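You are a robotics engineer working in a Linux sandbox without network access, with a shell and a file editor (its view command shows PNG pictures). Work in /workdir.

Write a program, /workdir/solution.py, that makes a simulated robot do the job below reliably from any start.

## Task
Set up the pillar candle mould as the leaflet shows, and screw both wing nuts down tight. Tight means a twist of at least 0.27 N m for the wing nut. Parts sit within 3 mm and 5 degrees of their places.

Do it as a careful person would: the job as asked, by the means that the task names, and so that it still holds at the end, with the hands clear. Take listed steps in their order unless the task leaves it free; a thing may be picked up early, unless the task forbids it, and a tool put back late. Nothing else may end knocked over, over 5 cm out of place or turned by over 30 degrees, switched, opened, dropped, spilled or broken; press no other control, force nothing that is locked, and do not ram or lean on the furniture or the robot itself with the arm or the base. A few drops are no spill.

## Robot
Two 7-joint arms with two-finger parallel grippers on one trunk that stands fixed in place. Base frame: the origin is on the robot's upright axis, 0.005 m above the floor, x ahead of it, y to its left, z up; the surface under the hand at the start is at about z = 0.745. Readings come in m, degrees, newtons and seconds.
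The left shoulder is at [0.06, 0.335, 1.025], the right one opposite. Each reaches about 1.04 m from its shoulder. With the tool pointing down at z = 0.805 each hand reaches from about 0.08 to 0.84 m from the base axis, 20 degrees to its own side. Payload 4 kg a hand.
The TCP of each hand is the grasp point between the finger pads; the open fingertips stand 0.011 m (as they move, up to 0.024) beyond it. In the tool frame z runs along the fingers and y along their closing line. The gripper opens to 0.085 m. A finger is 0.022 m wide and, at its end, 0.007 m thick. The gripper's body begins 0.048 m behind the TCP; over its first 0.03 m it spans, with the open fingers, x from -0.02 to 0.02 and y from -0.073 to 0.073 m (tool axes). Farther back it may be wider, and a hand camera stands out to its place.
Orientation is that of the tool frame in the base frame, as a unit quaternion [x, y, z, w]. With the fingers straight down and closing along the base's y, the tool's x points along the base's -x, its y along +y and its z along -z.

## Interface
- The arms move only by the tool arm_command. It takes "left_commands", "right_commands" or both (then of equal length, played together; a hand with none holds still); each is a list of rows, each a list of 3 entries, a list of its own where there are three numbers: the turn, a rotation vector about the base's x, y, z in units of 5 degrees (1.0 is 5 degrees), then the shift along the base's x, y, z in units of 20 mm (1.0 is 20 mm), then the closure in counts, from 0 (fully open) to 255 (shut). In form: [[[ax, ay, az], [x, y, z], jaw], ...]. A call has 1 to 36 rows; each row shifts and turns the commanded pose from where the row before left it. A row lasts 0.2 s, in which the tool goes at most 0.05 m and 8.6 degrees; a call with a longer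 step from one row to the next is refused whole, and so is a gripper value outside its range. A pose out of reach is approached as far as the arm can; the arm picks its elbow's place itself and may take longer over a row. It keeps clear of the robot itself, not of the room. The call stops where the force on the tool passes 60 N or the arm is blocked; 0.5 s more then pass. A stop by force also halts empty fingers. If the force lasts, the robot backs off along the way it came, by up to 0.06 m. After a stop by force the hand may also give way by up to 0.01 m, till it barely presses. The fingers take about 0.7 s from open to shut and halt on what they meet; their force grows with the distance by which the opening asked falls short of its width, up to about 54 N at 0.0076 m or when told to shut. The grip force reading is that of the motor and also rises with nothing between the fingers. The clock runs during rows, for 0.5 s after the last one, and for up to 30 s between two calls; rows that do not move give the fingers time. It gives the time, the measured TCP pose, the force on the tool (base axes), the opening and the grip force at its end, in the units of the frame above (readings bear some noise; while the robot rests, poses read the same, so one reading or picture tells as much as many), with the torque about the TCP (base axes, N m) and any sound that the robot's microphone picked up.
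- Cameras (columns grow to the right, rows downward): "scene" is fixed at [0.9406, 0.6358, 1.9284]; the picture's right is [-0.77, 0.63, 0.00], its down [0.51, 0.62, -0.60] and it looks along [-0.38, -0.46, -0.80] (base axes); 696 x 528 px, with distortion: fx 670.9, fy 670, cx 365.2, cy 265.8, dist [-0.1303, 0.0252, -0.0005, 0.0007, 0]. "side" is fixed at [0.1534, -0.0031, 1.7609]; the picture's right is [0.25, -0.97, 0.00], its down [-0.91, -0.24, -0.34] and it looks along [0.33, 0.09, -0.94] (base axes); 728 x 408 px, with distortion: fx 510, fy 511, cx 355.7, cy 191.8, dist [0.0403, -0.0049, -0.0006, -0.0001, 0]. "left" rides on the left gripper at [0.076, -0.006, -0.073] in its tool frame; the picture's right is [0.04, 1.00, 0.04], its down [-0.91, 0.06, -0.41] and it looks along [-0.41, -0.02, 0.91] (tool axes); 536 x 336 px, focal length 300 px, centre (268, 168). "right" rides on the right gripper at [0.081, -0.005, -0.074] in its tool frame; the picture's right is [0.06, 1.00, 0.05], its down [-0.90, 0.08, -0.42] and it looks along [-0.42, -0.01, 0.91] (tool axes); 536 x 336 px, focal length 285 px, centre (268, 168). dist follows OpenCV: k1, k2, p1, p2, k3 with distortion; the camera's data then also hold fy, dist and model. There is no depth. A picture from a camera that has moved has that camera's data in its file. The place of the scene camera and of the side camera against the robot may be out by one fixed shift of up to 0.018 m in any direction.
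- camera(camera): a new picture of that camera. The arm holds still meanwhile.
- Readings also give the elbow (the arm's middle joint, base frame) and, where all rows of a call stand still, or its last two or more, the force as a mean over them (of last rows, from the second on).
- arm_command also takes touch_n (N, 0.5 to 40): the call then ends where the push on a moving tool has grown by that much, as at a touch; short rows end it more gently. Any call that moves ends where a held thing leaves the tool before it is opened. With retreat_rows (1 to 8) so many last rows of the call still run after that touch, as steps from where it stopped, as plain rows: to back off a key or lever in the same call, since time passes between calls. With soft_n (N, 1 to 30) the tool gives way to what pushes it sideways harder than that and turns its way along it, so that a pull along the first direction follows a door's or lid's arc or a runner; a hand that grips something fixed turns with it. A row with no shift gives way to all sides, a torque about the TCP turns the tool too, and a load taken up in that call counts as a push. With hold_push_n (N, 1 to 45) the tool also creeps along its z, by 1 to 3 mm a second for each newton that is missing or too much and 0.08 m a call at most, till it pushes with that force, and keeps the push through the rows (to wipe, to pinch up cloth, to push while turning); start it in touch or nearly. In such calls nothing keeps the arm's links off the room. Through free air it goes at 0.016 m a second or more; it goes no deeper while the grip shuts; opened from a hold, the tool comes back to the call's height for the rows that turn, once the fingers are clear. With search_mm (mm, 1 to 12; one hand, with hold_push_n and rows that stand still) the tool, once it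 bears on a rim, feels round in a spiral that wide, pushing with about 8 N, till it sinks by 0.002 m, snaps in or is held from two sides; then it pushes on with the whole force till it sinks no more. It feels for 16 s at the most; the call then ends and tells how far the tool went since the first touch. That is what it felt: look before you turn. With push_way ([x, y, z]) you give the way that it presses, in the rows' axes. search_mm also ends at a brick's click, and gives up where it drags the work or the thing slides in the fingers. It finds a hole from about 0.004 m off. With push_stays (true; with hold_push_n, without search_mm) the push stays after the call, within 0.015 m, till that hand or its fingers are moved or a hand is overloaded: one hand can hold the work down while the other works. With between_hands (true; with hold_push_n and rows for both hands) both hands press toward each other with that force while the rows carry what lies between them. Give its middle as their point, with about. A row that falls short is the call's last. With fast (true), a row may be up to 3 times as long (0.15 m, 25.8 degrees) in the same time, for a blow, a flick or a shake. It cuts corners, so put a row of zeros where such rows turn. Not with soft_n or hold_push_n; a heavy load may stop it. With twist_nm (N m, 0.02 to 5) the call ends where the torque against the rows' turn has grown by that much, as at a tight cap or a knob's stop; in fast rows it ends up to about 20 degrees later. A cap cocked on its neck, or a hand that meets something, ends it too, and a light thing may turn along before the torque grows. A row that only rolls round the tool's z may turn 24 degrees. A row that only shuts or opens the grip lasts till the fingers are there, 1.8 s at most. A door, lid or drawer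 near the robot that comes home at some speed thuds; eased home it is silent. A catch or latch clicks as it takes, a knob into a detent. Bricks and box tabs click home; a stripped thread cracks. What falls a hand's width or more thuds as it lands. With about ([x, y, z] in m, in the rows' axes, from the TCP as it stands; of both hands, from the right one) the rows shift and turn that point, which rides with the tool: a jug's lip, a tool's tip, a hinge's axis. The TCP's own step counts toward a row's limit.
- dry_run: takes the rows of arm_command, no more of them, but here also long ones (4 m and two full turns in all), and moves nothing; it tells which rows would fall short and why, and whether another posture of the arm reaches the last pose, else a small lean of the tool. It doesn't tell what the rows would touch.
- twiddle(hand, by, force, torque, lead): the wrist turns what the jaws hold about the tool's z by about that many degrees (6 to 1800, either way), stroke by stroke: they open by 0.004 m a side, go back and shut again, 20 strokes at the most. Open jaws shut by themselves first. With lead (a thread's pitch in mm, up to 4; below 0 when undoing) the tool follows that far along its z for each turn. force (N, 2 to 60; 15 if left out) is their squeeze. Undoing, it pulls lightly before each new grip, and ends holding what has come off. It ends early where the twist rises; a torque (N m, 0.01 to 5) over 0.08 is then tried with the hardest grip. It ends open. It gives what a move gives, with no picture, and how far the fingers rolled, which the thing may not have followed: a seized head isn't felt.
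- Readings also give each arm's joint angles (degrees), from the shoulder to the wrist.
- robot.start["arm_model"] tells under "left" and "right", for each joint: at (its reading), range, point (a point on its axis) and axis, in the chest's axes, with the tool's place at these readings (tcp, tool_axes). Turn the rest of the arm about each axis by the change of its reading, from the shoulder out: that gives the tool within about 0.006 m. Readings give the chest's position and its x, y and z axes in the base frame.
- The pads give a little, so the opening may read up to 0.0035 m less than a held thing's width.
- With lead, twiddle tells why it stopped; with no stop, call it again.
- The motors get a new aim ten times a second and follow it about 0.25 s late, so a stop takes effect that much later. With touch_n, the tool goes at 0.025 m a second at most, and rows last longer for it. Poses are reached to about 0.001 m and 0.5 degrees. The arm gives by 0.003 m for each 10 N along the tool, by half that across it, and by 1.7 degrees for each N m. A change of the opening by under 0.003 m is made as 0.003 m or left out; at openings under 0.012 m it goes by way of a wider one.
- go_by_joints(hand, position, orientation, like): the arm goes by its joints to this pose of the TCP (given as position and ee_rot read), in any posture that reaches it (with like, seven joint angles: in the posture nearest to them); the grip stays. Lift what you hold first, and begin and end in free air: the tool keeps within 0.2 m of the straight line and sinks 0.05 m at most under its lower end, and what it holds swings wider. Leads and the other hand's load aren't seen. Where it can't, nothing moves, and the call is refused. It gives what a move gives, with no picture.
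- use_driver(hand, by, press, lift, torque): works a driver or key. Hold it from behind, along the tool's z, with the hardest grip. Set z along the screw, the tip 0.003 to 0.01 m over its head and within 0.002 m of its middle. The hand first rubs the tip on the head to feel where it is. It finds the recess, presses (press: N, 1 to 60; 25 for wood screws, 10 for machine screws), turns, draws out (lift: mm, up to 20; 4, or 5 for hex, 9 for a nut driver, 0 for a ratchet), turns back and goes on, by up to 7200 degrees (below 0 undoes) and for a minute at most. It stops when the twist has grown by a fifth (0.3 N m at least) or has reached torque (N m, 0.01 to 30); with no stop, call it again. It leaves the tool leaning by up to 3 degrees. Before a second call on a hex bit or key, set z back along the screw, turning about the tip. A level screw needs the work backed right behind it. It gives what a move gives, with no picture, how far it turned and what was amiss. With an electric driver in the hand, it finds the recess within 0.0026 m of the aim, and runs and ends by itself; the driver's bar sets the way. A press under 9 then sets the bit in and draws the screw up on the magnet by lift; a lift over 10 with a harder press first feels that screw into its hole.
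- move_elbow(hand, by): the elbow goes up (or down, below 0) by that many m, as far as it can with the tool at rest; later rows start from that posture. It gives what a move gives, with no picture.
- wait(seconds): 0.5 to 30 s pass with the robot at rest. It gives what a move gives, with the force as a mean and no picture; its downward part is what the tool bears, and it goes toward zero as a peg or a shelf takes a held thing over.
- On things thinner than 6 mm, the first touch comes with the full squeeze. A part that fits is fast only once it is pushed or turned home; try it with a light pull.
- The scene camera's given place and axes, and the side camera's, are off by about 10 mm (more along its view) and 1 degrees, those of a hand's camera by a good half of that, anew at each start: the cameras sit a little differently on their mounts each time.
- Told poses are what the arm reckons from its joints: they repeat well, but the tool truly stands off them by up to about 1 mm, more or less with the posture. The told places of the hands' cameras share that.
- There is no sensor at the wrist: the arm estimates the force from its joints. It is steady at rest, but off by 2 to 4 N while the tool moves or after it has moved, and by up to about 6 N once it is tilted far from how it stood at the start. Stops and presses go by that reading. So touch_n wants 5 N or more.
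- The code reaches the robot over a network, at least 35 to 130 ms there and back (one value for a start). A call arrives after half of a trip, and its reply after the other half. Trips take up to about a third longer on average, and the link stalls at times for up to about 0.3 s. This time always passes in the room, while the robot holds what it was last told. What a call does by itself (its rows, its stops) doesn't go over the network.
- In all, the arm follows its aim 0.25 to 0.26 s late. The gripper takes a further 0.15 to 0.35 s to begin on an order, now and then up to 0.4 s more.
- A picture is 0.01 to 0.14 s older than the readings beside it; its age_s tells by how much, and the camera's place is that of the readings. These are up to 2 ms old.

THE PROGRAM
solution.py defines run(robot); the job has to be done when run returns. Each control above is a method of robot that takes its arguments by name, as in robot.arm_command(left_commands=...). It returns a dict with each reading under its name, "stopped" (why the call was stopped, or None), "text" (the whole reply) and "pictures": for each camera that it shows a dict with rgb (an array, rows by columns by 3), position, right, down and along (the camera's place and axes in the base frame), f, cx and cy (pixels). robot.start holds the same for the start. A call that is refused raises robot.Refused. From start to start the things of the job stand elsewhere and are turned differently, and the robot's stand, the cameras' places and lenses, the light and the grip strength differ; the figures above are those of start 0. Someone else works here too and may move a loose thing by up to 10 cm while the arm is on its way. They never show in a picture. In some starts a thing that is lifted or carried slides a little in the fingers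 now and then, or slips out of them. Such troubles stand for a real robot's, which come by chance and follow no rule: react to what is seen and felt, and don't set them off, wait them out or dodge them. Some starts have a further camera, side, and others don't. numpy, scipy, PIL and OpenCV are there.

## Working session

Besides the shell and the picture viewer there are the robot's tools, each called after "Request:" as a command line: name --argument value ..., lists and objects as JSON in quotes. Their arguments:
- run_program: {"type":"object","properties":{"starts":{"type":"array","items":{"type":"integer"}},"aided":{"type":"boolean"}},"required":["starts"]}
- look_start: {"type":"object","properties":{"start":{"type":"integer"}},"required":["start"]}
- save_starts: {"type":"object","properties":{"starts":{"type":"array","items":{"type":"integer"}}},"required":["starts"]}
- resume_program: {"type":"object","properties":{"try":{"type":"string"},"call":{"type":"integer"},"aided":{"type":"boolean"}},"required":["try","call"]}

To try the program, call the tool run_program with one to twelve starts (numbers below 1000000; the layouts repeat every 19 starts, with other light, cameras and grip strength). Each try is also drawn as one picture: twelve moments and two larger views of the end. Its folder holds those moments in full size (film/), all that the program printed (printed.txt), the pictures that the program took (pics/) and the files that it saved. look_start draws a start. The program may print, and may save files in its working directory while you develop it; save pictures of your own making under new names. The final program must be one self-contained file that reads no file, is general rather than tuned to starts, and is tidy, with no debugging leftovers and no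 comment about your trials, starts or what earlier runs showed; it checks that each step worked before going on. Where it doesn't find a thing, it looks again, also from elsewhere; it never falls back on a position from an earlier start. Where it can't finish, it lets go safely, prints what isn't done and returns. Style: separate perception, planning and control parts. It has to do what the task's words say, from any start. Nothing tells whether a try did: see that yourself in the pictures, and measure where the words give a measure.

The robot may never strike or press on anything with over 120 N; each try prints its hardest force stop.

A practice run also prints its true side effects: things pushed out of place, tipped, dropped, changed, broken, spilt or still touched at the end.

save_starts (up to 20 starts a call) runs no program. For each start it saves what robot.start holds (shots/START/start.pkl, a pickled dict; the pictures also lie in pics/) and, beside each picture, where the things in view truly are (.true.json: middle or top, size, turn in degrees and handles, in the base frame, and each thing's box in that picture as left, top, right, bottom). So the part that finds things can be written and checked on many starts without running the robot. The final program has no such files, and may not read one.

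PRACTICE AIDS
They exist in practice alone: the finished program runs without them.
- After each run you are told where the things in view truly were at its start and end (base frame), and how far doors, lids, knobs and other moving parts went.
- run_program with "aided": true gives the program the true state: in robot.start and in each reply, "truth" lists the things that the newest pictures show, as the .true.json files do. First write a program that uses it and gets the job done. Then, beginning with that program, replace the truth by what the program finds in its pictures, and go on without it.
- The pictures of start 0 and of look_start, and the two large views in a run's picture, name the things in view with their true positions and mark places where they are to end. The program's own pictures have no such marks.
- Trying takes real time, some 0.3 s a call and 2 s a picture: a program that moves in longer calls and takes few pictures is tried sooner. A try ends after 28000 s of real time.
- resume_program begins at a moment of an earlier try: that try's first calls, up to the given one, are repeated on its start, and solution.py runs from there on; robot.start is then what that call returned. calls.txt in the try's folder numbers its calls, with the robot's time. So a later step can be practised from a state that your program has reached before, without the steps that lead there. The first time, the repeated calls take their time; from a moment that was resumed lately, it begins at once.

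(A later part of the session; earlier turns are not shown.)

```bash
cd /workdir && cat dev/src/g_arm.py dev/src/h1_crew.py
```

```text
# ======================================================================
# Control: one arm with its gripper and camera
# ======================================================================

WIDE_OPEN = 0.085


class NoWay(Trouble):
    """The arm can't get to a pose."""


class Dropped(Trouble):
    """The held part has left the fingers."""


class Arm:
    """aim is the tool pose last commanded, pose the measured one, load the body in the fingers."""

    def __init__(self, robot, side):
        self.robot, self.side = robot, side
        self.kinematics = Kinematics(robot.start["arm_model"][side], np.array(robot.start["chest position"]))
        self._read(robot.start)
        self.aim, self.opening, self.load = self.pose, self.width, None
        self.mount = Belief(inverse(self.pose) @ camera_pose(robot.camera(camera=side)["pictures"][side]), 7, 0.7)

    def _read(self, reply):
        def reading(name):
            return np.array(reply[f"{self.side}_{name}"], float)

        self.pose = pose_of(Rotation.from_quat(reading("ee_rot")).as_matrix(), reading("position"))
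        self.force, self.torque, self.joints = reading("ft_force"), reading("ft_torque"), reading("joint angles")
        self.width = float(reading("width"))

    def _note(self, reply, expected=False):
        """Takes in a move's reply and tells whether the move ended at the touch or twist that was asked for."""
        self._read(reply)
        why = reply["stopped"] or ""
        if why:
            self.aim = self.pose
        if "left the tool" in why or (self.load and self.width < self.opening + 1.2 * MM):
            raise Dropped("the part left the fingers")
        if why and not (expected and "asked" in why):
            raise Trouble(why)
        return bool(why)

    def _play(self, steps, **guard):
        jaw = float(np.clip((85.2 - self.opening / MM) / 0.336, 0, 255))
        rows = [[list(np.degrees(step[3:]) / 5), list(step[:3] / 0.02), jaw] for step in steps]
        return any(self._note(self.robot.arm_command(**{f"{self.side}_commands": rows[i:i + 36]}, **guard), bool(guard))
                   for i in range(0, len(rows), 36))

    def line(self, goal, pace=0.02, swing_pace=5.0, **guard):
        """Goes straight to the goal, by so much a row. Tells whether the guard ended the move early."""
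        start, way = self.aim, goal[:3, 3] - self.aim[:3, 3]
        distance, angle = apart(start, goal)
        count = max(1, int(np.ceil(max(distance / pace, angle / swing_pace) - 1e-6)))
        self.aim = goal
        if self._play([np.r_[way, twist_of(goal @ inverse(start))[3:]] / count] * count, **guard):
            if "touch_n" in guard:
                self.aim = between(start, goal, (self.pose[:3, 3] - start[:3, 3]) @ way / (distance ** 2 + 1e-12))
            return True
        return False

    def move(self, goal, pace=0.02):
        """Goes straight through free air and makes sure that it arrived."""
        self.line(goal, pace)
        distance, angle = apart(self.pose, goal)
        if distance > 6 * MM or angle > 4:
            self.aim = self.pose
            raise Trouble("the arm fell short of its aim")

    def jump(self, goal, joints):
        try:
            reply = self.robot.go_by_joints(hand=self.side, position=list(goal[:3, 3]), like=list(joints),
                                            orientation=list(Rotation.from_matrix(goal[:3, :3]).as_quat()))
        except self.robot.Refused as refusal:
            raise NoWay(f"the arm finds no way: {refusal}") from None
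        self.aim = goal
        self._note(reply)

    def feel(self, goal):
        """Goes gently toward the goal and stops at a touch, which it tells."""
        return self.line(goal, 5 * MM, touch_n=7)

    def follow(self, route, goal):
        first, last, joints = route
        if first is not self.aim:
            self.move(first, 0.012 if self.load else 0.03)
        self.jump(last, joints)
        if last is not goal and self.feel(goal):
            self.move(shift(Z * 8 * MM) @ self.aim)

    def press(self, force):
        """Pushes down with about this force, by aiming lower, unless what it bears on gives way."""
        slack, height = self.force[2], self.pose[2, 3]
        for _ in range(4):
            missing = force - (self.force[2] - slack)
            if missing > 6 and self.pose[2, 3] > height - 1.5 * MM:
                self.line(shift(-Z * missing / 2800) @ self.aim, 4 * MM)

    def ease(self):
        """Ends a push."""
        if self.pose[2, 3] > self.aim[2, 3] + 0.5 * MM:
            self.line(shift(Z * (self.pose[2, 3] - self.aim[2, 3])) @ self.aim, 6 * MM)

    def grope(self):
        """Feels round for the opening on whose rim the load stands."""
        self._play([np.zeros(6)] * 2, hold_push_n=8, search_mm=4, push_way=[0, 0, -1])
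        self.aim = self.pose

    @property
    def roll(self):
        """How far the last joint is turned, clockwise as seen along the fingers."""
        return self.joints[6] * self.kinematics.signs[6]

    def spin(self, degrees, pace, sink=0.0, **guard):
        """Turns the tool clockwise about its z while it sinks by so much. Tells whether the guard ended that."""
        count, axis = int(np.ceil(abs(degrees) / pace)), self.aim[:3, 2]
        self.aim = self.aim @ shift(Z * sink) @ turn(Z, degrees)
        return self._play([np.r_[axis * sink, axis * np.radians(degrees)] / max(count, 1)] * count, **guard)

    def pause(self, rows=1):
        self._play([np.zeros(6)] * rows)

    def set_opening(self, opening):
        if abs(opening - self.opening) > MM:
            self.opening = float(np.clip(opening, 0, WIDE_OPEN))
            self.pause()

    def look(self):
        self.pause()
        return View(self.robot.camera(camera=self.side)["pictures"][self.side], self.mount, self.width)


PARKED = [0, -25, 0, 110, 0, 90, 0]
SURVEY = [[0, -10, 0, 100, 0, 64, 0], [0, -10, 0, 100, 0, 46, 0], [35, -5, 0, 95, 0, 47, 0]]


class Crew:
    """Both arms, of which one moves over the table while the other is parked."""

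    def __init__(self, robot):
        self.arms = [Arm(robot, side) for side in ("left", "right")]
        self.active, self.scene = None, None

    def take_posture(self, arm, joints):
        arm.jump(arm.kinematics.forward(joints), joints)

    def survey(self, swing_by):
        """Pictures of the whole table from high up."""
        views = []
        for arm in self.arms:
            self.take_posture(arm, PARKED)
        for arm in self.arms:
            for joints in SURVEY:
                self.take_posture(arm, np.add(joints, [swing_by, 0, 0, 0, 0, 0, 3 * swing_by]))
                views.append(arm.look())
            self.take_posture(arm, PARKED)
        return views

    def rise(self, arm, above):
        """Lifts the tool to this height over the table, or as near to it as the arm reaches."""
        for lift in np.arange(self.scene.table.height + above - arm.aim[2, 3], 0.005, -0.02):
            goal = within_reach(arm.kinematics, shift(Z * lift) @ arm.aim)
            if goal is not None:
                arm.line(goal, 0.03)
                arm.aim = arm.pose
                return

    def use(self, arm):
        """Parks the arm that is out, unless it is this one."""
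        if self.active not in (None, arm):
            self.rise(self.active, 0.29)
            self.take_posture(self.active, PARKED)
        self.active = arm

    def obstacles(self, arm, headroom=0.0):
        parked = [Body("hand", shape, Belief(other.kinematics.forward(PARKED)))
                  for other in self.arms if other is not arm for shape in (PALM, fingers(WIDE_OPEN))]
        return self.scene.obstacles(headroom=headroom) + parked

    def travel(self, arm, goal, headroom=0.0):
        self.use(arm)
        goal = within_reach(arm.kinematics, goal)
        route = goal is not None and find_route(arm, goal, self.obstacles(arm, headroom))
        if not route:
            raise NoWay("there is no clear way")
        arm.follow(route, goal)

    def look_at(self, target, distance, slant, earlier, arms=None, headroom=0.0, **aim):
        """A picture of the target that differs from the earlier ones, by the handiest of the arms."""
        def handiness(arm):
            return np.linalg.norm(arm.kinematics.shoulder - target) - 0.15 * (arm is self.active)

        for arm in sorted(arms or self.arms, key=handiness):
            goals = viewpoints(arm, target, distance, slant, self.obstacles(arm, headroom), earlier, **aim)
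            for goal in itertools.islice(goals, 8):
                with contextlib.suppress(NoWay):
                    self.travel(arm, goal, headroom)
                    return arm.look()
        raise NoWay("no camera can get there")

    def look_over(self, target, count, distance=0.33, slant=20, arms=None):
        """Pictures of a place from several sides, taken from over all that may stand there."""
        views = []
        for _ in range(count):
            views.append(self.look_at(target, distance, slant, views, arms, TALLEST, asides=(0,)))
        return views

    def get_bearings(self):
        """Finds the base and the furniture, and calibrates both cameras."""
        views = []
        for swing_by in (0, 10, -10):
            views += self.survey(swing_by)
            base = find_base(views, TABLE_HEIGHT)
            if base:
                break
        else:
            raise Trouble("the mould's base is not to be seen")
        self.scene = scene = Scene(views, base)
        left, right = self.arms
        right.kinematics.elbow_room = 0.2
        left.kinematics.elbow_room = np.clip(scene.table.left_end - 0.05 - left.kinematics.shoulder[1], 0.055, 0.2)
        scene.measure([view for arm in (right, left) for view in self.look_over(base.middle, 4, 0.23, 30, [arm])])
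        return scene
```

```bash
cd /workdir && cat dev/src/h2_handling.py dev/src/i_job.py
```

```text
class Handler:
    """Picks one part up with one arm, and puts it down or into its seat."""

    def __init__(self, crew, part, transfer):
        self.crew, self.scene, self.part, self.kind = crew, crew.scene, part, crew.scene.kit[part.kind]
        self.arm, self.grasp, self.target = transfer.arm, transfer.grasp, transfer.target

    def pick(self, views):
        arm, grasp, part = self.arm, self.grasp, self.part
        back = shift(-Z * grasp.standoff)
        self.crew.use(arm)
        arm.set_opening(grasp.opening)
        self.crew.travel(arm, part.pose @ grasp.tool @ back)
        if not self.scene.confirm(part, arm.look(), views):
            raise Trouble(f"the {part.kind} is no longer where it was")
        tool, arm.aim = part.pose @ grasp.tool, arm.pose
        arm.feel(tool @ back)
        if self._reach(tool):
            arm.set_opening(grasp.width - self.kind.squeeze)
        if not (arm.opening < grasp.width and grasp.fits(arm.width)):
            self.let_go()
            raise Trouble(f"the fingers did not get the {part.kind}")
        sag = twist_of(inverse(arm.pose) @ tool) * [1, 0, 1, 0, 1, 0]
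        arm.load = part.at(nudge(sag) @ inverse(grasp.tool), held=True)
        self.scene.loose.remove(part)

    def _reach(self, tool):
        """Brings the open fingers round the part. Where they come close to the ground, they feel for it first."""
        arm, grasp = self.arm, self.grasp
        grounds = [body for body in self.scene.obstacles() if body.kind in GROUNDS]
        spares = [spare for spare in np.arange(0.25, 2.6, 0.25) * MM
                  if touches(fingers(grasp.width), shift(-Z * spare) @ tool, grounds, 0)]
        if not spares:
            arm.feel(tool)
            return apart(arm.pose, tool)[0] < 2.5 * MM
        lift = spares[0] + (fingertip(grasp.opening) - fingertip(grasp.width)) * tool[2, 2]
        if not arm.feel(shift(Z * 2 * MM) @ tool):
            arm.feel(shift(-Z * (lift + 4 * MM)) @ tool)
        if arm.pose[2, 3] + lift > tool[2, 3] + 3 * MM:
            return False
        arm.line(shift(Z * (arm.pose[2, 3] + lift - tool[2, 3])) @ tool)
        return True

    def set_down(self, pose):
        """Lowers the part to about this pose till it stands on something, and lets go."""
        tool = pose @ inverse(self.arm.load.pose)
        self.crew.travel(self.arm, shift(Z * 0.015) @ tool)
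        self.arm.feel(shift(-Z * 4 * MM) @ tool)
        self.let_go()

    def insert(self):
        """Lowers the part into its seat, guided by pictures that show both; gives its pose there."""
        arm, kind, scene = self.arm, self.kind, self.scene
        seat = inverse(scene.base.pose) @ self.target.pose
        entry = kind.seats[self.target.seat][:3, :3] @ kind.entry

        def tool(offset):
            return scene.base.pose @ shift(offset) @ seat @ inverse(arm.load.pose)

        if kind.screwed:
            joints = arm.kinematics.solve([tool(entry)])[0][0]
            seat = seat @ turn(Z, joints[6] * arm.kinematics.signs[6] - (STROKE_END - 180))
        self.crew.travel(arm, tool(entry))
        misses = 0
        for _ in range(6):
            self._look()
            distance, angle = apart(arm.pose, tool(entry))
            if distance > 5 * MM or angle > 5:
                self.crew.travel(arm, tool(entry))
                continue
            arm.aim = arm.pose
            arm.move(tool(entry * Z), 4 * MM)
            arm.feel(tool(-Z * 4 * MM))
            if arm.pose[2, 3] > tool(Z * 1.7 * MM)[2, 3] and misses:
                arm.grope()
            if arm.pose[2, 3] < tool(Z * 1.7 * MM)[2, 3] or misses == 2:
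                return arm.pose @ arm.load.pose
            misses += 1
            arm.line(shift(Z * (tool(entry)[2, 3] - arm.aim[2, 3])) @ arm.aim, 0.01)
        raise Trouble(f"the {kind.name} could not be lined up with its seat")

    def _look(self):
        arm, scene = self.arm, self.scene
        view = arm.look()
        arm.load = scene.follow_load(view, arm.load)
        if not (scene.follow_mould([view], [arm.load])
                or scene.follow_mould(self.crew.look_over(scene.base.middle, 2, arms=[arm]), [arm.load])):
            raise Trouble("the mould is not where it was")

    def let_go(self):
        arm = self.arm
        arm.load = None
        arm.ease()
        arm.set_opening(self.grasp.opening)
        arm.line(arm.aim @ shift(-Z * self.grasp.standoff), 0.012)
        self.crew.rise(arm, CLEAR)
        arm.set_opening(WIDE_OPEN)


CLEAR = 0.19
STROKE_END, ROLL_LIMIT = 90, 155
TIGHT = 0.45


class Screwing:
    """Screws one wing nut down by half turns.

    The hand pushes down while it turns, so that the loose base does not turn along.
    """

    def __init__(self, crew, arm, seat):
        self.crew, self.scene, self.arm, self.seat = crew, crew.scene, arm, seat
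        self.kind = self.scene.kit["nut"]
        self.grasp = None
        self.lead = PITCH * self.scene.scale * MM / 360
        self.nut, self.turned, self.idle_twists = None, 0.0, [0.0]
        self.most_push, self.seated = 36, False

    def catch(self, grasp):
        """Starts the thread of the nut, which the fingers have just set on the stud."""
        arm = self.arm
        self.grasp, arm.load = grasp, None
        self._note_nut()
        arm.ease()
        self.turned = STROKE_END - arm.roll
        arm.spin(self.turned, 15, hold_push_n=5)
        arm.aim = arm.pose
        self._open()

    def finish(self):
        if self.arm.opening == WIDE_OPEN:
            self.crew.use(self.arm)
            self.arm.set_opening(self.grasp.opening)
            self.crew.travel(self.arm, shift(Z * self.grasp.standoff) @ self.nut @ self.grasp.tool)
        for _ in range(20):
            self._grip()
            tight = self._stroke()
            self._open()
            if tight:
                self.crew.rise(self.arm, CLEAR)
                self.arm.set_opening(WIDE_OPEN)
                return
        raise Trouble("the wing nut does not get tight")

    def _note_nut(self):
        self.nut = self.arm.pose @ inverse(self.grasp.tool)
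        self.scene.mount(self.kind, self.seat, self.nut)

    def _open(self):
        self.arm.ease()
        self._note_nut()
        self.arm.set_opening(self.grasp.opening)

    def _grip(self):
        """Turns the open fingers back, centres them on the nut by a picture and shuts them on its wings."""
        arm, scene = self.arm, self.scene
        if arm.roll > 180 - ROLL_LIMIT:
            arm.spin(-180, 22.5)
            self.nut = self.nut @ turn(Z, 180)
        view = arm.look()
        scene.follow_mould([view])
        self.nut, arm.aim = scene.follow_nut(view, self.seat, self.nut), arm.pose
        arm.feel(self.nut @ self.grasp.tool)
        arm.set_opening(0)
        if not self.grasp.fits(arm.width):
            arm.set_opening(self.grasp.opening)
            raise Dropped("the wing nut is not on its stud")

    def _stroke(self):
        """Turns the nut on, gently once it nears the bar; tells whether it is tight."""
        arm, start, height = self.arm, self.arm.roll, self.arm.pose[2, 3]
        gap = self.nut[2, 3] - self.scene.bar_top()
        near = min(gap, (THREAD_TOP - BAR_TOP) * self.scene.scale * MM - self.turned * self.lead) < 2 * MM
        push, pace = (self.most_push, 8) if near else (15, 20)

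        def slipping():
            return height - arm.pose[2, 3] > (arm.roll - start) * self.lead + 2 * MM

        if not self.seated:
            arm.press(push)
            degrees = min(180, STROKE_END - arm.roll)
            self.seated = not slipping() and arm.spin(degrees, pace, degrees * self.lead, twist_nm=0.25)
            if not self.seated:
                self.idle_twists.append(arm.torque[2])
        twists = []
        if self.seated:
            arm.press(self.most_push)
            while self.seated and arm.roll < ROLL_LIMIT and not slipping():
                arm.spin(4, 2)
                twists.append(arm.torque[2] - np.median(self.idle_twists))
                if sum(twists[-3:]) / 3 > TIGHT and not slipping():
                    return True
                self.seated = len(twists) < 6 or sum(twists[-3:]) / 3 > 0.15
        self.turned += arm.roll - start
        if slipping():
            self.most_push *= 0.75
        return False


# ======================================================================
# The job
# ======================================================================

class Hopeless(Exception):
    """Trying again will not help."""


class Job:
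    """Looks at the next part, moves it one step toward its seat and looks again, till all is in place."""

    def __init__(self, crew):
        self.crew, self.scene = crew, crew.get_bearings()
        self.clues, self.failed_grips, self.tight = [], [], set()
        self.handler = self.screwing = None

    def undone(self):
        steps = [f"placing a {kind.name}" for kind in self.scene.kit.values() for _ in self.scene.free_seats(kind)]
        return steps + ["tightening a nut"] * (2 - len(self.tight))

    def work(self):
        scene = self.scene
        scene.take_stock(scene.survey, scene.table.top, 0.57)
        for board in scene.table.boards:
            if any(map(scene.missing, scene.kit.values())):
                self.look_around(board.middle)
        for _ in range(45):
            if not self.undone():
                return
            try:
                self.advance()
            except Trouble as trouble:
                print(f"Setback: {trouble}.")
                self.recover(trouble)

    def advance(self):
        if self.screwing:
            self.screwing.finish()
            self.tight.add(self.screwing.seat)
            self.screwing = None
            print("A wing nut is tight.")
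            return
        kind = next(kind for kind in self.scene.kit.values() if self.scene.free_seats(kind))
        if not self.scene.loose_of(kind):
            self.hunt(kind)
        part, views = self.inspect(self.scene.loose_of(kind)[0])
        if part:
            self.move_on(part, views)
        else:
            print(f"A {kind.name} is in its seat.")

    def look_around(self, place):
        views = self.crew.look_over(np.r_[place[:2], self.scene.table.height + 0.02], 2)
        self.scene.take_stock(views, Plan.around(place, 0.22), 0.52)
        return views

    def hunt(self, kind):
        """Looks over more and more of the table till a part of this kind turns up."""
        scene, seen = self.scene, []
        places = [*self.clues[-1:], *(board.middle for board in scene.table.boards), scene.base.middle]
        grid = [place for place in lattice(0.6, 0.24) + [0.42, 0] if place[0] < 0.8 and Plan.at(scene.table.top, place)]
        for place in places + sorted(grid, key=lambda place: np.linalg.norm(place - places[0][:2])):
            with contextlib.suppress(NoWay):
                seen.append((self.look_around(place), Plan.around(place, 0.22)))
            if scene.loose_of(kind):
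                return
        for views, region in seen:
            scene.take_stock(views, region, 0.4)
            if scene.loose_of(kind):
                return
        raise Hopeless(f"no {kind.name} is to be found")

    def inspect(self, part):
        """Looks closely at a part. Gives it as it lies, or None if it is in its seat, and the views."""
        scene, views = self.scene, []
        marks = apply(part.pose, part.shape.skin[::len(part.shape.skin) // 25])
        for count in range(1, 5):
            views.append(self.crew.look_at(part.middle, 0.12 + part.shape.radius, 27, views, marks=marks))
            if count == 1:
                continue
            if np.linalg.norm(part.middle - scene.base.middle) < 0.1:
                if scene.follow_mould(views) and scene.check_seat(part, views):
                    return None, views
            sureness, found = scene.relocate(part, views)
            if sureness > 0.7 - 0.09 * count or sureness < 0.2:
                break
        scene.loose.remove(part)
        if sureness < 0.34:
            self.clues.append(part.middle)
            raise Trouble(f"the {part.kind} is not where it was thought to be")
        scene.loose.append(found)
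        return found, views

    def move_on(self, part, views):
        """Brings the part into its seat, or to a place and attitude from which it can get there."""
        transfer = Planner(self.scene, part, self.crew.arms, self.failed_grips).plan()
        if not transfer:
            raise Trouble(f"there is no way to grip the {part.kind}")
        self.handler = handler = Handler(self.crew, part, transfer)
        self.failed_grips.append(part.pose @ transfer.grasp.tool)
        handler.pick(views)
        if transfer.target.seat is None:
            handler.set_down(transfer.target.pose)
            self.scene.loose.insert(0, part.at(transfer.target.then.pose))
        elif handler.kind.screwed:
            handler.insert()
            self.screwing = Screwing(self.crew, transfer.arm, transfer.target.seat)
            self.screwing.catch(transfer.grasp)
        else:
            self.scene.loose.insert(0, part.at(handler.insert()))
            handler.let_go()

    def recover(self, trouble):
        """Gets the hand empty and clear of the table."""
        arm = self.crew.active
        if isinstance(trouble, Dropped):
            arm.load = None
            self.clues.append(arm.pose[:3, 3])
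            if self.screwing:
                del self.scene.mounted["nut", self.screwing.seat]
                self.screwing = None
        if arm.load:
            self.handler.set_down(self.handler.part.pose)
            self.scene.loose.append(self.handler.part)
        elif self.screwing:
            arm.set_opening(self.screwing.grasp.opening)
        self.crew.rise(arm, CLEAR)
        arm.set_opening(WIDE_OPEN)


def run(robot):
    crew, job = Crew(robot), None
    try:
        job = Job(crew)
        job.work()
    except (Trouble, Hopeless) as trouble:
        print(f"Giving up: {trouble}.")
    with contextlib.suppress(Trouble):
        crew.use(None)
    undone = job.undone() if job else ["the whole job"]
    print("Not done: " + ", ".join(undone) + "." if undone else "The mould is set up and both wing nuts are tight.")
```

```bash
cd /workdir && cat dev/src/d1_fit.py dev/src/d4_scene.py
```

```text
# ======================================================================
# Perception: shapes are fitted to the edges in the hand cameras' pictures
# ======================================================================

HALO = {"fingers": 0.7, "board": -1.5, "sticks": -0.5}


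class Belief:
    """A pose that pictures may correct, with the doubt about it (mm, degrees) in the axes that it is given in."""

    def __init__(self, pose, place=50.0, angle=50.0):
        self.renew(pose, place, angle)

    def renew(self, pose, place, angle):
        self.pose = self.prior = pose
        self.place, self.angle = place, angle

    def doubt(self):
        return np.r_[np.broadcast_to(self.place, 3) * MM, np.radians(np.broadcast_to(self.angle, 3))]

    def drift(self):
        return np.r_[self.pose[:3, 3] - self.prior[:3, 3], twist_of(self.pose @ inverse(self.prior))[3:]]

    def correct(self, twist):
        self.pose = about(self.pose[:3, 3], nudge(twist)) @ self.pose


@dataclass(eq=False)
class Body:
    """A thing at rest in the base frame or, while it is held, in the tool frame."""
    kind: str
    shape: Shape
    belief: Belief
    held: bool = False

    @property
    def pose(self):
        return self.belief.pose

    @property
    def middle(self):
        return apply(self.pose, self.shape.middle)

    def at(self, pose, *doubt, held=False):
        return Body(self.kind, self.shape, Belief(pose, *doubt), held)


def camera_pose(picture):
    axes = Rotation.from_matrix(np.c_[picture["right"], picture["down"], picture["along"]]).as_matrix()
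    return pose_of(axes, picture["position"])


class View:
    """A picture of a hand's camera. The mount is the camera's pose on the tool, the stance the tool's."""

    def __init__(self, picture, mount, width):
        self.rgb, self.mount = picture["rgb"], mount
        self.focal, self.centre = picture["f"], np.array([picture["cx"], picture["cy"]]) - 0.5
        self.stance = Belief(camera_pose(picture) @ inverse(mount.prior), 0.4, 0.06)
        self.fingers = Body("fingers", fingers(width), Belief(np.eye(4)), held=True)
        rows, columns = np.indices(self.rgb.shape[:2])
        rise = np.linalg.inv(self.lens)[2]
        self.downward = columns * rise[0] + rows * rise[1] + rise[2] < -0.1

    @property
    def pose(self):
        return self.stance.pose @ self.mount.pose

    @property
    def lens(self):
        """From a ray in the base frame's axes to its pixel, in homogeneous form."""
        return np.r_[np.c_[np.eye(2) * self.focal, self.centre], [Z]] @ self.pose[:3, :3].T

    def pose_of(self, body):
        return self.stance.pose @ body.pose if body.held else body.pose

    def project(self, points):
        local = apply(inverse(self.pose), points)
        depth = np.maximum(local[..., 2], 1e-3)
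        return local[..., :2] / depth[..., None] * self.focal + self.centre, depth

    def frames(self, pixels, margin=3):
        return ((pixels > margin) & (pixels < np.array(self.rgb.shape[1::-1]) - 1 - margin)).all(axis=-1)

    def shows(self, points, others):
        """Which points are in the picture and not behind the other bodies."""
        shown = self.frames(self.project(points)[0])
        for other in others:
            local = inverse(self.pose_of(other))
            shown[shown] = ~other.shape.hides(apply(local, self.pose[:3, 3]), apply(local, points[shown]),
                                              HALO.get(other.kind, 0.3) * MM)
        return shown

    def silhouette(self, bodies, grown=0):
        """Which pixels the bodies cover."""
        mask = np.zeros(self.rgb.shape[:2], np.uint8)
        for body in bodies:
            for corners in body.shape.corners:
                pixels, depth = self.project(apply(self.pose_of(body), corners))
                if depth.min() > 0.01:
                    cv2.fillConvexPoly(mask, cv2.convexHull(np.round(pixels).astype(np.int32)), 1)
        return cv2.dilate(mask, disc(grown)) > 0

    def outline(self, body, others=()):
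        """The body's edge points that show: places, pixels and the edges' normals in the picture."""
        pose = self.pose_of(body)
        points, tangents = body.shape.edges_from(apply(inverse(pose), self.pose[:3, 3]))
        points, tangents = apply(pose, points), tangents @ pose[:3, :3].T
        pixels, depth = self.project(points)
        along = self.project(points + tangents * 1e-4)[0] - pixels
        shown = np.linalg.norm(along, axis=1) * depth / self.focal > 0.3e-4
        shown &= self.shows(points, [other for other in (*others, self.fingers) if other is not body])
        return points[shown], pixels[shown], unit(along[shown]) @ np.array([[0, 1], [-1, 0]])

    def find_edges(self, pixels, normals, reach):
        """For each pixel the way along its normal to the likeliest edge, and that edge's clarity (0 to 1)."""
        if not len(pixels):
            return np.zeros(0), np.zeros(0)
        steps = np.arange(-reach - 1.5, reach + 1.6, 0.5)
        places = pixels[:, None] + steps[:, None] * normals[:, None]
        sideways = (normals @ np.array([[0, 1.5], [-1.5, 0]]))[:, None]
        profile = sum(sample(smoothed(self), places + k * sideways) for k in (-1, 0, 1)) / 3
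        slope = np.linalg.norm(profile[:, 4:] - profile[:, :-4], axis=2)
        before, here, after = slope[:, :-2], slope[:, 1:-1], slope[:, 2:]
        offsets = steps[3:-3] + 0.25 * (after - before) / np.maximum(2 * here - before - after, 1e-6)
        floor = 4 + 0.06 * profile.mean(axis=(1, 2))[:, None]
        clarity = np.where((here >= before) & (here > after), np.clip(1 - floor / (here + 1e-6), 0, 1), 0)
        merit = clarity * here ** 0.3 * np.exp(-1.5 * (steps[3:-3] / reach) ** 2)
        best = np.arange(len(pixels)), merit.argmax(axis=1)
        return np.where(clarity[best] > 0, offsets[best], 0), clarity[best]


@lru_cache(maxsize=12)
def smoothed(view):
    return cv2.GaussianBlur(view.rgb.astype(np.float32), (0, 0), 0.6)


def sample(image, pixels):
    return cv2.remap(image, pixels.astype(np.float32), None, cv2.INTER_LINEAR, borderMode=cv2.BORDER_REPLICATE)


@lru_cache(maxsize=10)
def edge_maps(view):
    """For each of eight directions, how near each pixel is to a clear edge with that normal."""
    image = smoothed(view)
    gx, gy = (cv2.Sobel(image, -1, dx, 1 - dx, scale=1 / 8) for dx in (1, 0))
    cos, sin = (cv2.GaussianBlur(term.sum(axis=2), (0, 0), 0.7) for term in (gx * gx - gy * gy, 2 * gx * gy))
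    strength, angle = np.sqrt((gx * gx + gy * gy).sum(axis=2)), np.arctan2(sin, cos) / 2
    pixels, normals = np.indices(angle.shape)[::-1].transpose(1, 2, 0), np.dstack([np.cos(angle), np.sin(angle)])
    crest = (strength >= sample(strength, pixels + normals)) & (strength >= sample(strength, pixels - normals))
    clarity = crest * np.clip(1.3 - 1.3 * (2.5 + 0.03 * image.mean(axis=2)) / (strength + 1e-6), 0, 1)
    maps = np.zeros((8, *angle.shape), np.float32)
    for i in range(8):
        own = clarity * np.clip(1.6 - abs((angle * 8 / np.pi - i + 4) % 8 - 4), 0, 1)
        maps[i, 1:-1, 1:-1] = np.max([share * cv2.dilate(own, disc(radius))
                                      for radius, share in enumerate((1, 0.85, 0.5, 0.2))], axis=0)[1:-1, 1:-1]
    return maps - 0.6 * maps.mean(axis=0)


def disc(radius):
    return cv2.getStructuringElement(cv2.MORPH_ELLIPSE, (2 * int(radius) + 1,) * 2)


def lattice(reach, step):
    """The points of a square grid about the origin."""
    line = np.arange(-(reach // step), reach // step + 1) * step
    return np.stack(np.meshgrid(line, line), axis=-1).reshape(-1, 2)


def edge_support(view, columns, rows, normals):
    """The evidence that edges with these normals pass through the pixels, summed along the last axis."""
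    maps = edge_maps(view)
    _, height, width = maps.shape
    layers = np.round(np.arctan2(normals[:, 1], normals[:, 0]) * 8 / np.pi).astype(np.int32) % 8
    columns, rows = (np.clip(at + 0.5, 0, size - 1).astype(np.int32) for at, size in ((columns, width), (rows, height)))
    return maps.take((layers * height + rows) * width + columns).sum(axis=-1)


def match_edges(view, pixels, normals, reach):
    """As View.find_edges; beyond a reach of 8 pixels the outline is first slid as a whole."""
    if reach <= 8 or len(pixels) < 10:
        return view.find_edges(pixels, normals, min(reach, 8))
    slides, few = lattice(reach, 2), slice(None, None, len(pixels) // 150 + 1)
    support = edge_support(view, *(pixels[few].T[:, None] + slides.T[..., None]), normals[few])
    support = ndimage.gaussian_filter(support.reshape(int(np.sqrt(len(slides))), -1), 0.8).ravel()
    slide = slides[(support * (1 - 0.15 * (slides ** 2).sum(axis=1) / reach ** 2)).argmax()]
    miss, clarity = view.find_edges(pixels + slide, normals, 6)
    return miss + normals @ slide, clarity


def fit(sightings, free, others=(), reaches=(8, 5, 3, 2, 2), sized=None):
    """Moves the free beliefs until the bodies' edges lie on those in the pictures.

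    sightings are pairs of a view and a body. The body given as sized may also grow or
    shrink; the factor by which it did is returned.
    """
    column = {belief: slice(6 * i, 6 * i + 6) for i, belief in enumerate(free)}
    count, growth = 6 * len(free) + 1, 1.0
    for reach in reaches:
        rows, misses, weights = [], [], []
        for view, body in sightings:
            points, pixels, normals = view.outline(body, others)
            miss, clarity = match_edges(view, pixels, normals, reach)
            depth = view.project(points)[1]
            pull = np.c_[normals * view.focal, -((pixels - view.centre) * normals).sum(axis=1)]
            pull = pull / depth[:, None] @ view.pose[:3, :3].T
            links = [(view.mount, view.pose, -1), (body.belief, view.pose_of(body), 1)]
            if not body.held:
                links.append((view.stance, view.stance.pose, -1))
            row = np.zeros((len(points), count))
            for belief, pose, sign in links:
                if belief in column:
                    axes = pose[:3, :3] @ belief.pose[:3, :3].T
                    row[:, column[belief]] = sign * np.c_[pull @ axes, np.cross(points - pose[:3, 3], pull) @ axes]
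            if body is sized:
                row[:, -1] = ((points - body.pose[:3, 3]) * pull).sum(axis=1)
            rows.append(row)
            misses.append(miss)
            weights.append(clarity * min(1.0, 120 / (len(points) + 1)))
        rows, misses, weights = np.vstack(rows), np.concatenate(misses), np.concatenate(weights)
        stiffness = np.concatenate([belief.doubt() for belief in free] + [[0.05]]) ** -2
        drift = np.concatenate([belief.drift() for belief in free] + [[0]])
        change = np.zeros(count)
        for spread in np.geomspace(reach, max(0.5, reach / 5), 5):
            trust = weights / (1 + ((misses - rows @ change) / spread) ** 2) ** 1.5
            change = np.linalg.solve((rows.T * trust) @ rows + np.diag(stiffness),
                                     (rows.T * trust) @ misses - stiffness * drift)
        for belief in free:
            belief.correct(change[column[belief]])
        if sized:
            sized.shape = sized.shape.scaled(1 + change[-1])
            growth *= 1 + change[-1]
    return growth


def agreement(views, body, others=()):
    """The share of the body's visible edges that the pictures bear out."""
    found = total = 0.0
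    for view in views:
        _, pixels, normals = view.outline(body, others)
        miss, clarity = view.find_edges(pixels, normals, 3)
        found += (np.minimum(1, 2 * clarity) * np.exp(-0.5 * miss ** 2)).sum()
        total += len(miss)
    return found / (total + 10)


TABLE_HEIGHT, TALLEST = 0.745, 0.145
GROUNDS = ("table", "board")
SURE = 0.6


def barrier(kind, xs, ys, zs):
    """A plain block in the base frame, given in metres."""
    return Body(kind, Shape(1e4).solid(*block(*np.array([xs, ys, zs]) / MM)), Belief(np.eye(4)))


def refit(views, body, others, reaches=(14, 7, 4, 3, 2, 2)):
    fit([(view, body) for view in views], [body.belief], others, reaches)
    return body


class Scene:
    """What is known of the table and the things on it. Mounted parts, by kind and seat, ride with the base."""

    def __init__(self, survey, base):
        self.survey, self.base = survey, base
        self.scale, self.loose, self.mounted, self.sticks = 1.0, [], {}, []
        self.measure([])

    def measure(self, close_ups):
        """Calibrates the cameras on the base and then finds the furniture."""
        self.scale *= calibrate(self.survey + close_ups, self.base)
        if close_ups:
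            self.scale *= calibrate(self.survey + close_ups, self.base, pads=True)
        self.kit, self.table = make_kit(self.scale), Table(self.survey, self.base.pose[2, 3])
        self.leaflet = find_leaflet(self.survey, self.base)[0]

    def mould(self):
        return [self.base, *self.mounted.values()]

    def things(self, but=None):
        things = [*self.mould(), self.leaflet, *self.sticks, *self.loose]
        return [body for body in things if body is not but]

    def obstacles(self, but=None, headroom=0.0):
        """All that a hand must keep clear of. The table's left end, with a shelf beyond it, counts as a wall."""
        return [barrier("table", (-1, 2), (-2, 2), (0, self.table.height + headroom)), *self.table.boards,
                barrier("wall", (-1, 2), (self.table.left_end + 0.03, 2), (0, 3)), *self.things(but)]

    def free_seats(self, kind):
        return [seat for seat in range(len(kind.seats)) if (kind.name, seat) not in self.mounted]

    def loose_of(self, kind):
        return [part for part in self.loose if part.kind == kind.name]

    def missing(self, kind):
        return len(self.free_seats(kind)) > len(self.loose_of(kind))

    def _best(self, kind, views, others, region, enough):
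        found = []
        for lie in kind.lies:
            found += search(kind, [lie], views, self.table, others, region)
            found.sort(key=lambda result: -result[0])
            if found and found[0][0] > enough:
                break
        return found

    def take_stock(self, views, region, least):
        """Adds the missing parts that the views show over this region of the plan with at least this merit."""
        region = region & self.table.top & ~Plan.footprint([self.leaflet])
        for kind in map(self.kit.get, ("band", "bar", "half", "pin", "nut")):
            if kind.screwed and self.table.wood and not self.sticks:
                self.sticks = [find_sticks(self.survey, self.table.wood, self.things())[0]]
            while self.missing(kind):
                found = self._best(kind, views, self.things(), region, SURE)
                if not found or found[0][0] < least:
                    break
                self.loose.append(kind.body(kind.levelled(found[0][1].pose)))

    def relocate(self, part, views):
        """The loose part as close views show it at or near its place, with its merit."""
        def rated(pose, *reaches):
            body = refit(views, kind.body(pose, 15, 15), others, *reaches)
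            return merit(views, body, self.table, others), body

        kind, others = self.kit[part.kind], self.things(part)
        for board in self.table.boards + self.sticks:
            board.belief.renew(board.pose, (2, 2, 0.1), (0.02, 0.02, 0.4))
            refit(views, board, self.things())
        found = [rated(part.pose)]
        if found[0][0] < SURE + 0.1:
            found += [result for result in self._best(kind, views, others, Plan.around(part.middle, 0.014), SURE + 0.1)
                      if np.linalg.norm(result[1].middle - part.middle) < 0.02]
            pose = max(found, key=lambda result: result[0])[1].pose
            found += [rated(pose @ about(kind.shape.middle, turn(axis, np.degrees(way / kind.shape.radius))),
                            (7, 5, 3, 2, 2)) for axis in (X, Y, Z) for way in (-5 * MM, 5 * MM)]
        best, body = max(found, key=lambda result: result[0])
        return best, kind.body(kind.levelled(body.pose))

    def confirm(self, part, view, earlier):
        """Corrects the part's pose by a view from just over it; tells whether it is still in its place."""
        kind, others = self.kit[part.kind], self.things(part)
        body = refit([view], kind.body(part.pose, (3, 3, 0.5), 1), others)
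        if (np.linalg.norm(body.middle - part.middle) > 4 * MM
                or agreement([view], body, others) < 0.5 * agreement(earlier, part, others)):
            return False
        fit([(each, body) for each in (view, *earlier)], [body.belief, *(each.stance for each in earlier)], others,
            reaches=(4, 3, 2, 2))
        twist = twist_of(inverse(part.pose) @ body.pose)
        part.belief.pose = part.pose @ nudge(twist * [1, 1, 1, 0, 0, 1]) if tilt_of(part.pose) < 0.1 else body.pose
        return True

    def follow_mould(self, views, held=()):
        """Follows the mould, which is loose on the table; tells whether the views show it."""
        belief, others = self.base.belief, [*self.things(), *held]
        last = shift(Z * (self.table.height - belief.pose[2, 3])) @ belief.pose

        def starts():
            yield last
            turned = [last @ turn(Z, yaw) for yaw in range(-60, 61, 3)]
            yield from (pose for _, pose in scan(views, self.base, turned, 0.12, 3 * MM, held)[:3])

        for pose in starts():
            belief.renew(pose, (8, 8, 0.4), (0.03, 0.03, 5))
            fit(list(itertools.product(views, self.mould())), [belief], others, reaches=(8, 6, 4, 3, 2, 2))
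            if agreement(views, self.base, others) > 0.35:
                return True
        belief.pose = last
        return False

    def follow_load(self, view, load):
        """The held part as the view shows it, for it may have slid or swung between the pads."""
        def rated(pose, place, angle):
            body = refit([view], load.at(pose, place, angle, held=True), self.things())
            return agreement([view], body, self.things()), body

        kept = rated(load.pose, (1, 0.3, 0.3), (0.5, 1, 1))
        moved = max((rated(shift(Z * slide * MM) @ turn(Y, swung) @ load.pose, (10, 0.3, 10), (0.5, 10, 1))
                     for slide in (0, -8, 8, 18) for swung in (0, -12, 12)), key=lambda result: result[0])
        best, body = moved if moved[0] > kept[0] + 0.06 else kept
        return body if best > 0.25 else load

    def follow_nut(self, view, seat, expected):
        """The pose of the nut on a stud, which is expected at about this height and yaw."""
        kind, stud = self.kit["nut"], self.base.pose @ self.kit["nut"].seats[seat]
        height = np.clip(expected[2, 3], self.bar_top(), stud[2, 3] + 2 * MM)
        pose = pose_of((swing(expected[:3, 2], Z) @ expected)[:3, :3], [*stud[:2, 3], height])
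        others = self.things(self.mounted["nut", seat])
        nut = refit([view], kind.body(pose, (0.4, 0.4, 1), (0.1, 0.1, 10)), others, (7, 4, 3, 2, 2))
        return nut.pose if agreement([view], nut, others) > 0.3 else pose

    def bar_top(self):
        return self.base.pose[2, 3] + BAR_TOP * self.scale * MM

    def mount(self, kind, seat, pose):
        """Notes that a part stands upright in a seat, at this pose."""
        local = inverse(self.base.pose) @ pose
        local = about(apply(local, kind.shape.middle), swing(local[:3, 2], Z)) @ local
        self.mounted[kind.name, seat] = Body(kind.name, kind.shape.moved(local), self.base.belief)

    def check_seat(self, part, views):
        """Counts the part as mounted if the views show it properly in a free seat, and tells whether they do."""
        kind, others = self.kit[part.kind], self.things(part)
        body, middle = refit(views, kind.body(part.pose, 4, 3), others), shift(kind.shape.middle)
        for seat, same in itertools.product(self.free_seats(kind), kind.symmetries):
            pose = kind.levelled(body.pose) @ same
            distance, angle = apart(self.base.pose @ kind.seats[seat] @ middle, pose @ middle)
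            if distance < 2.5 * MM and angle < 4 and agreement(views, body, others) > 0.35:
                self.loose.remove(part)
                self.mount(kind, seat, pose)
                return True
        return False
```

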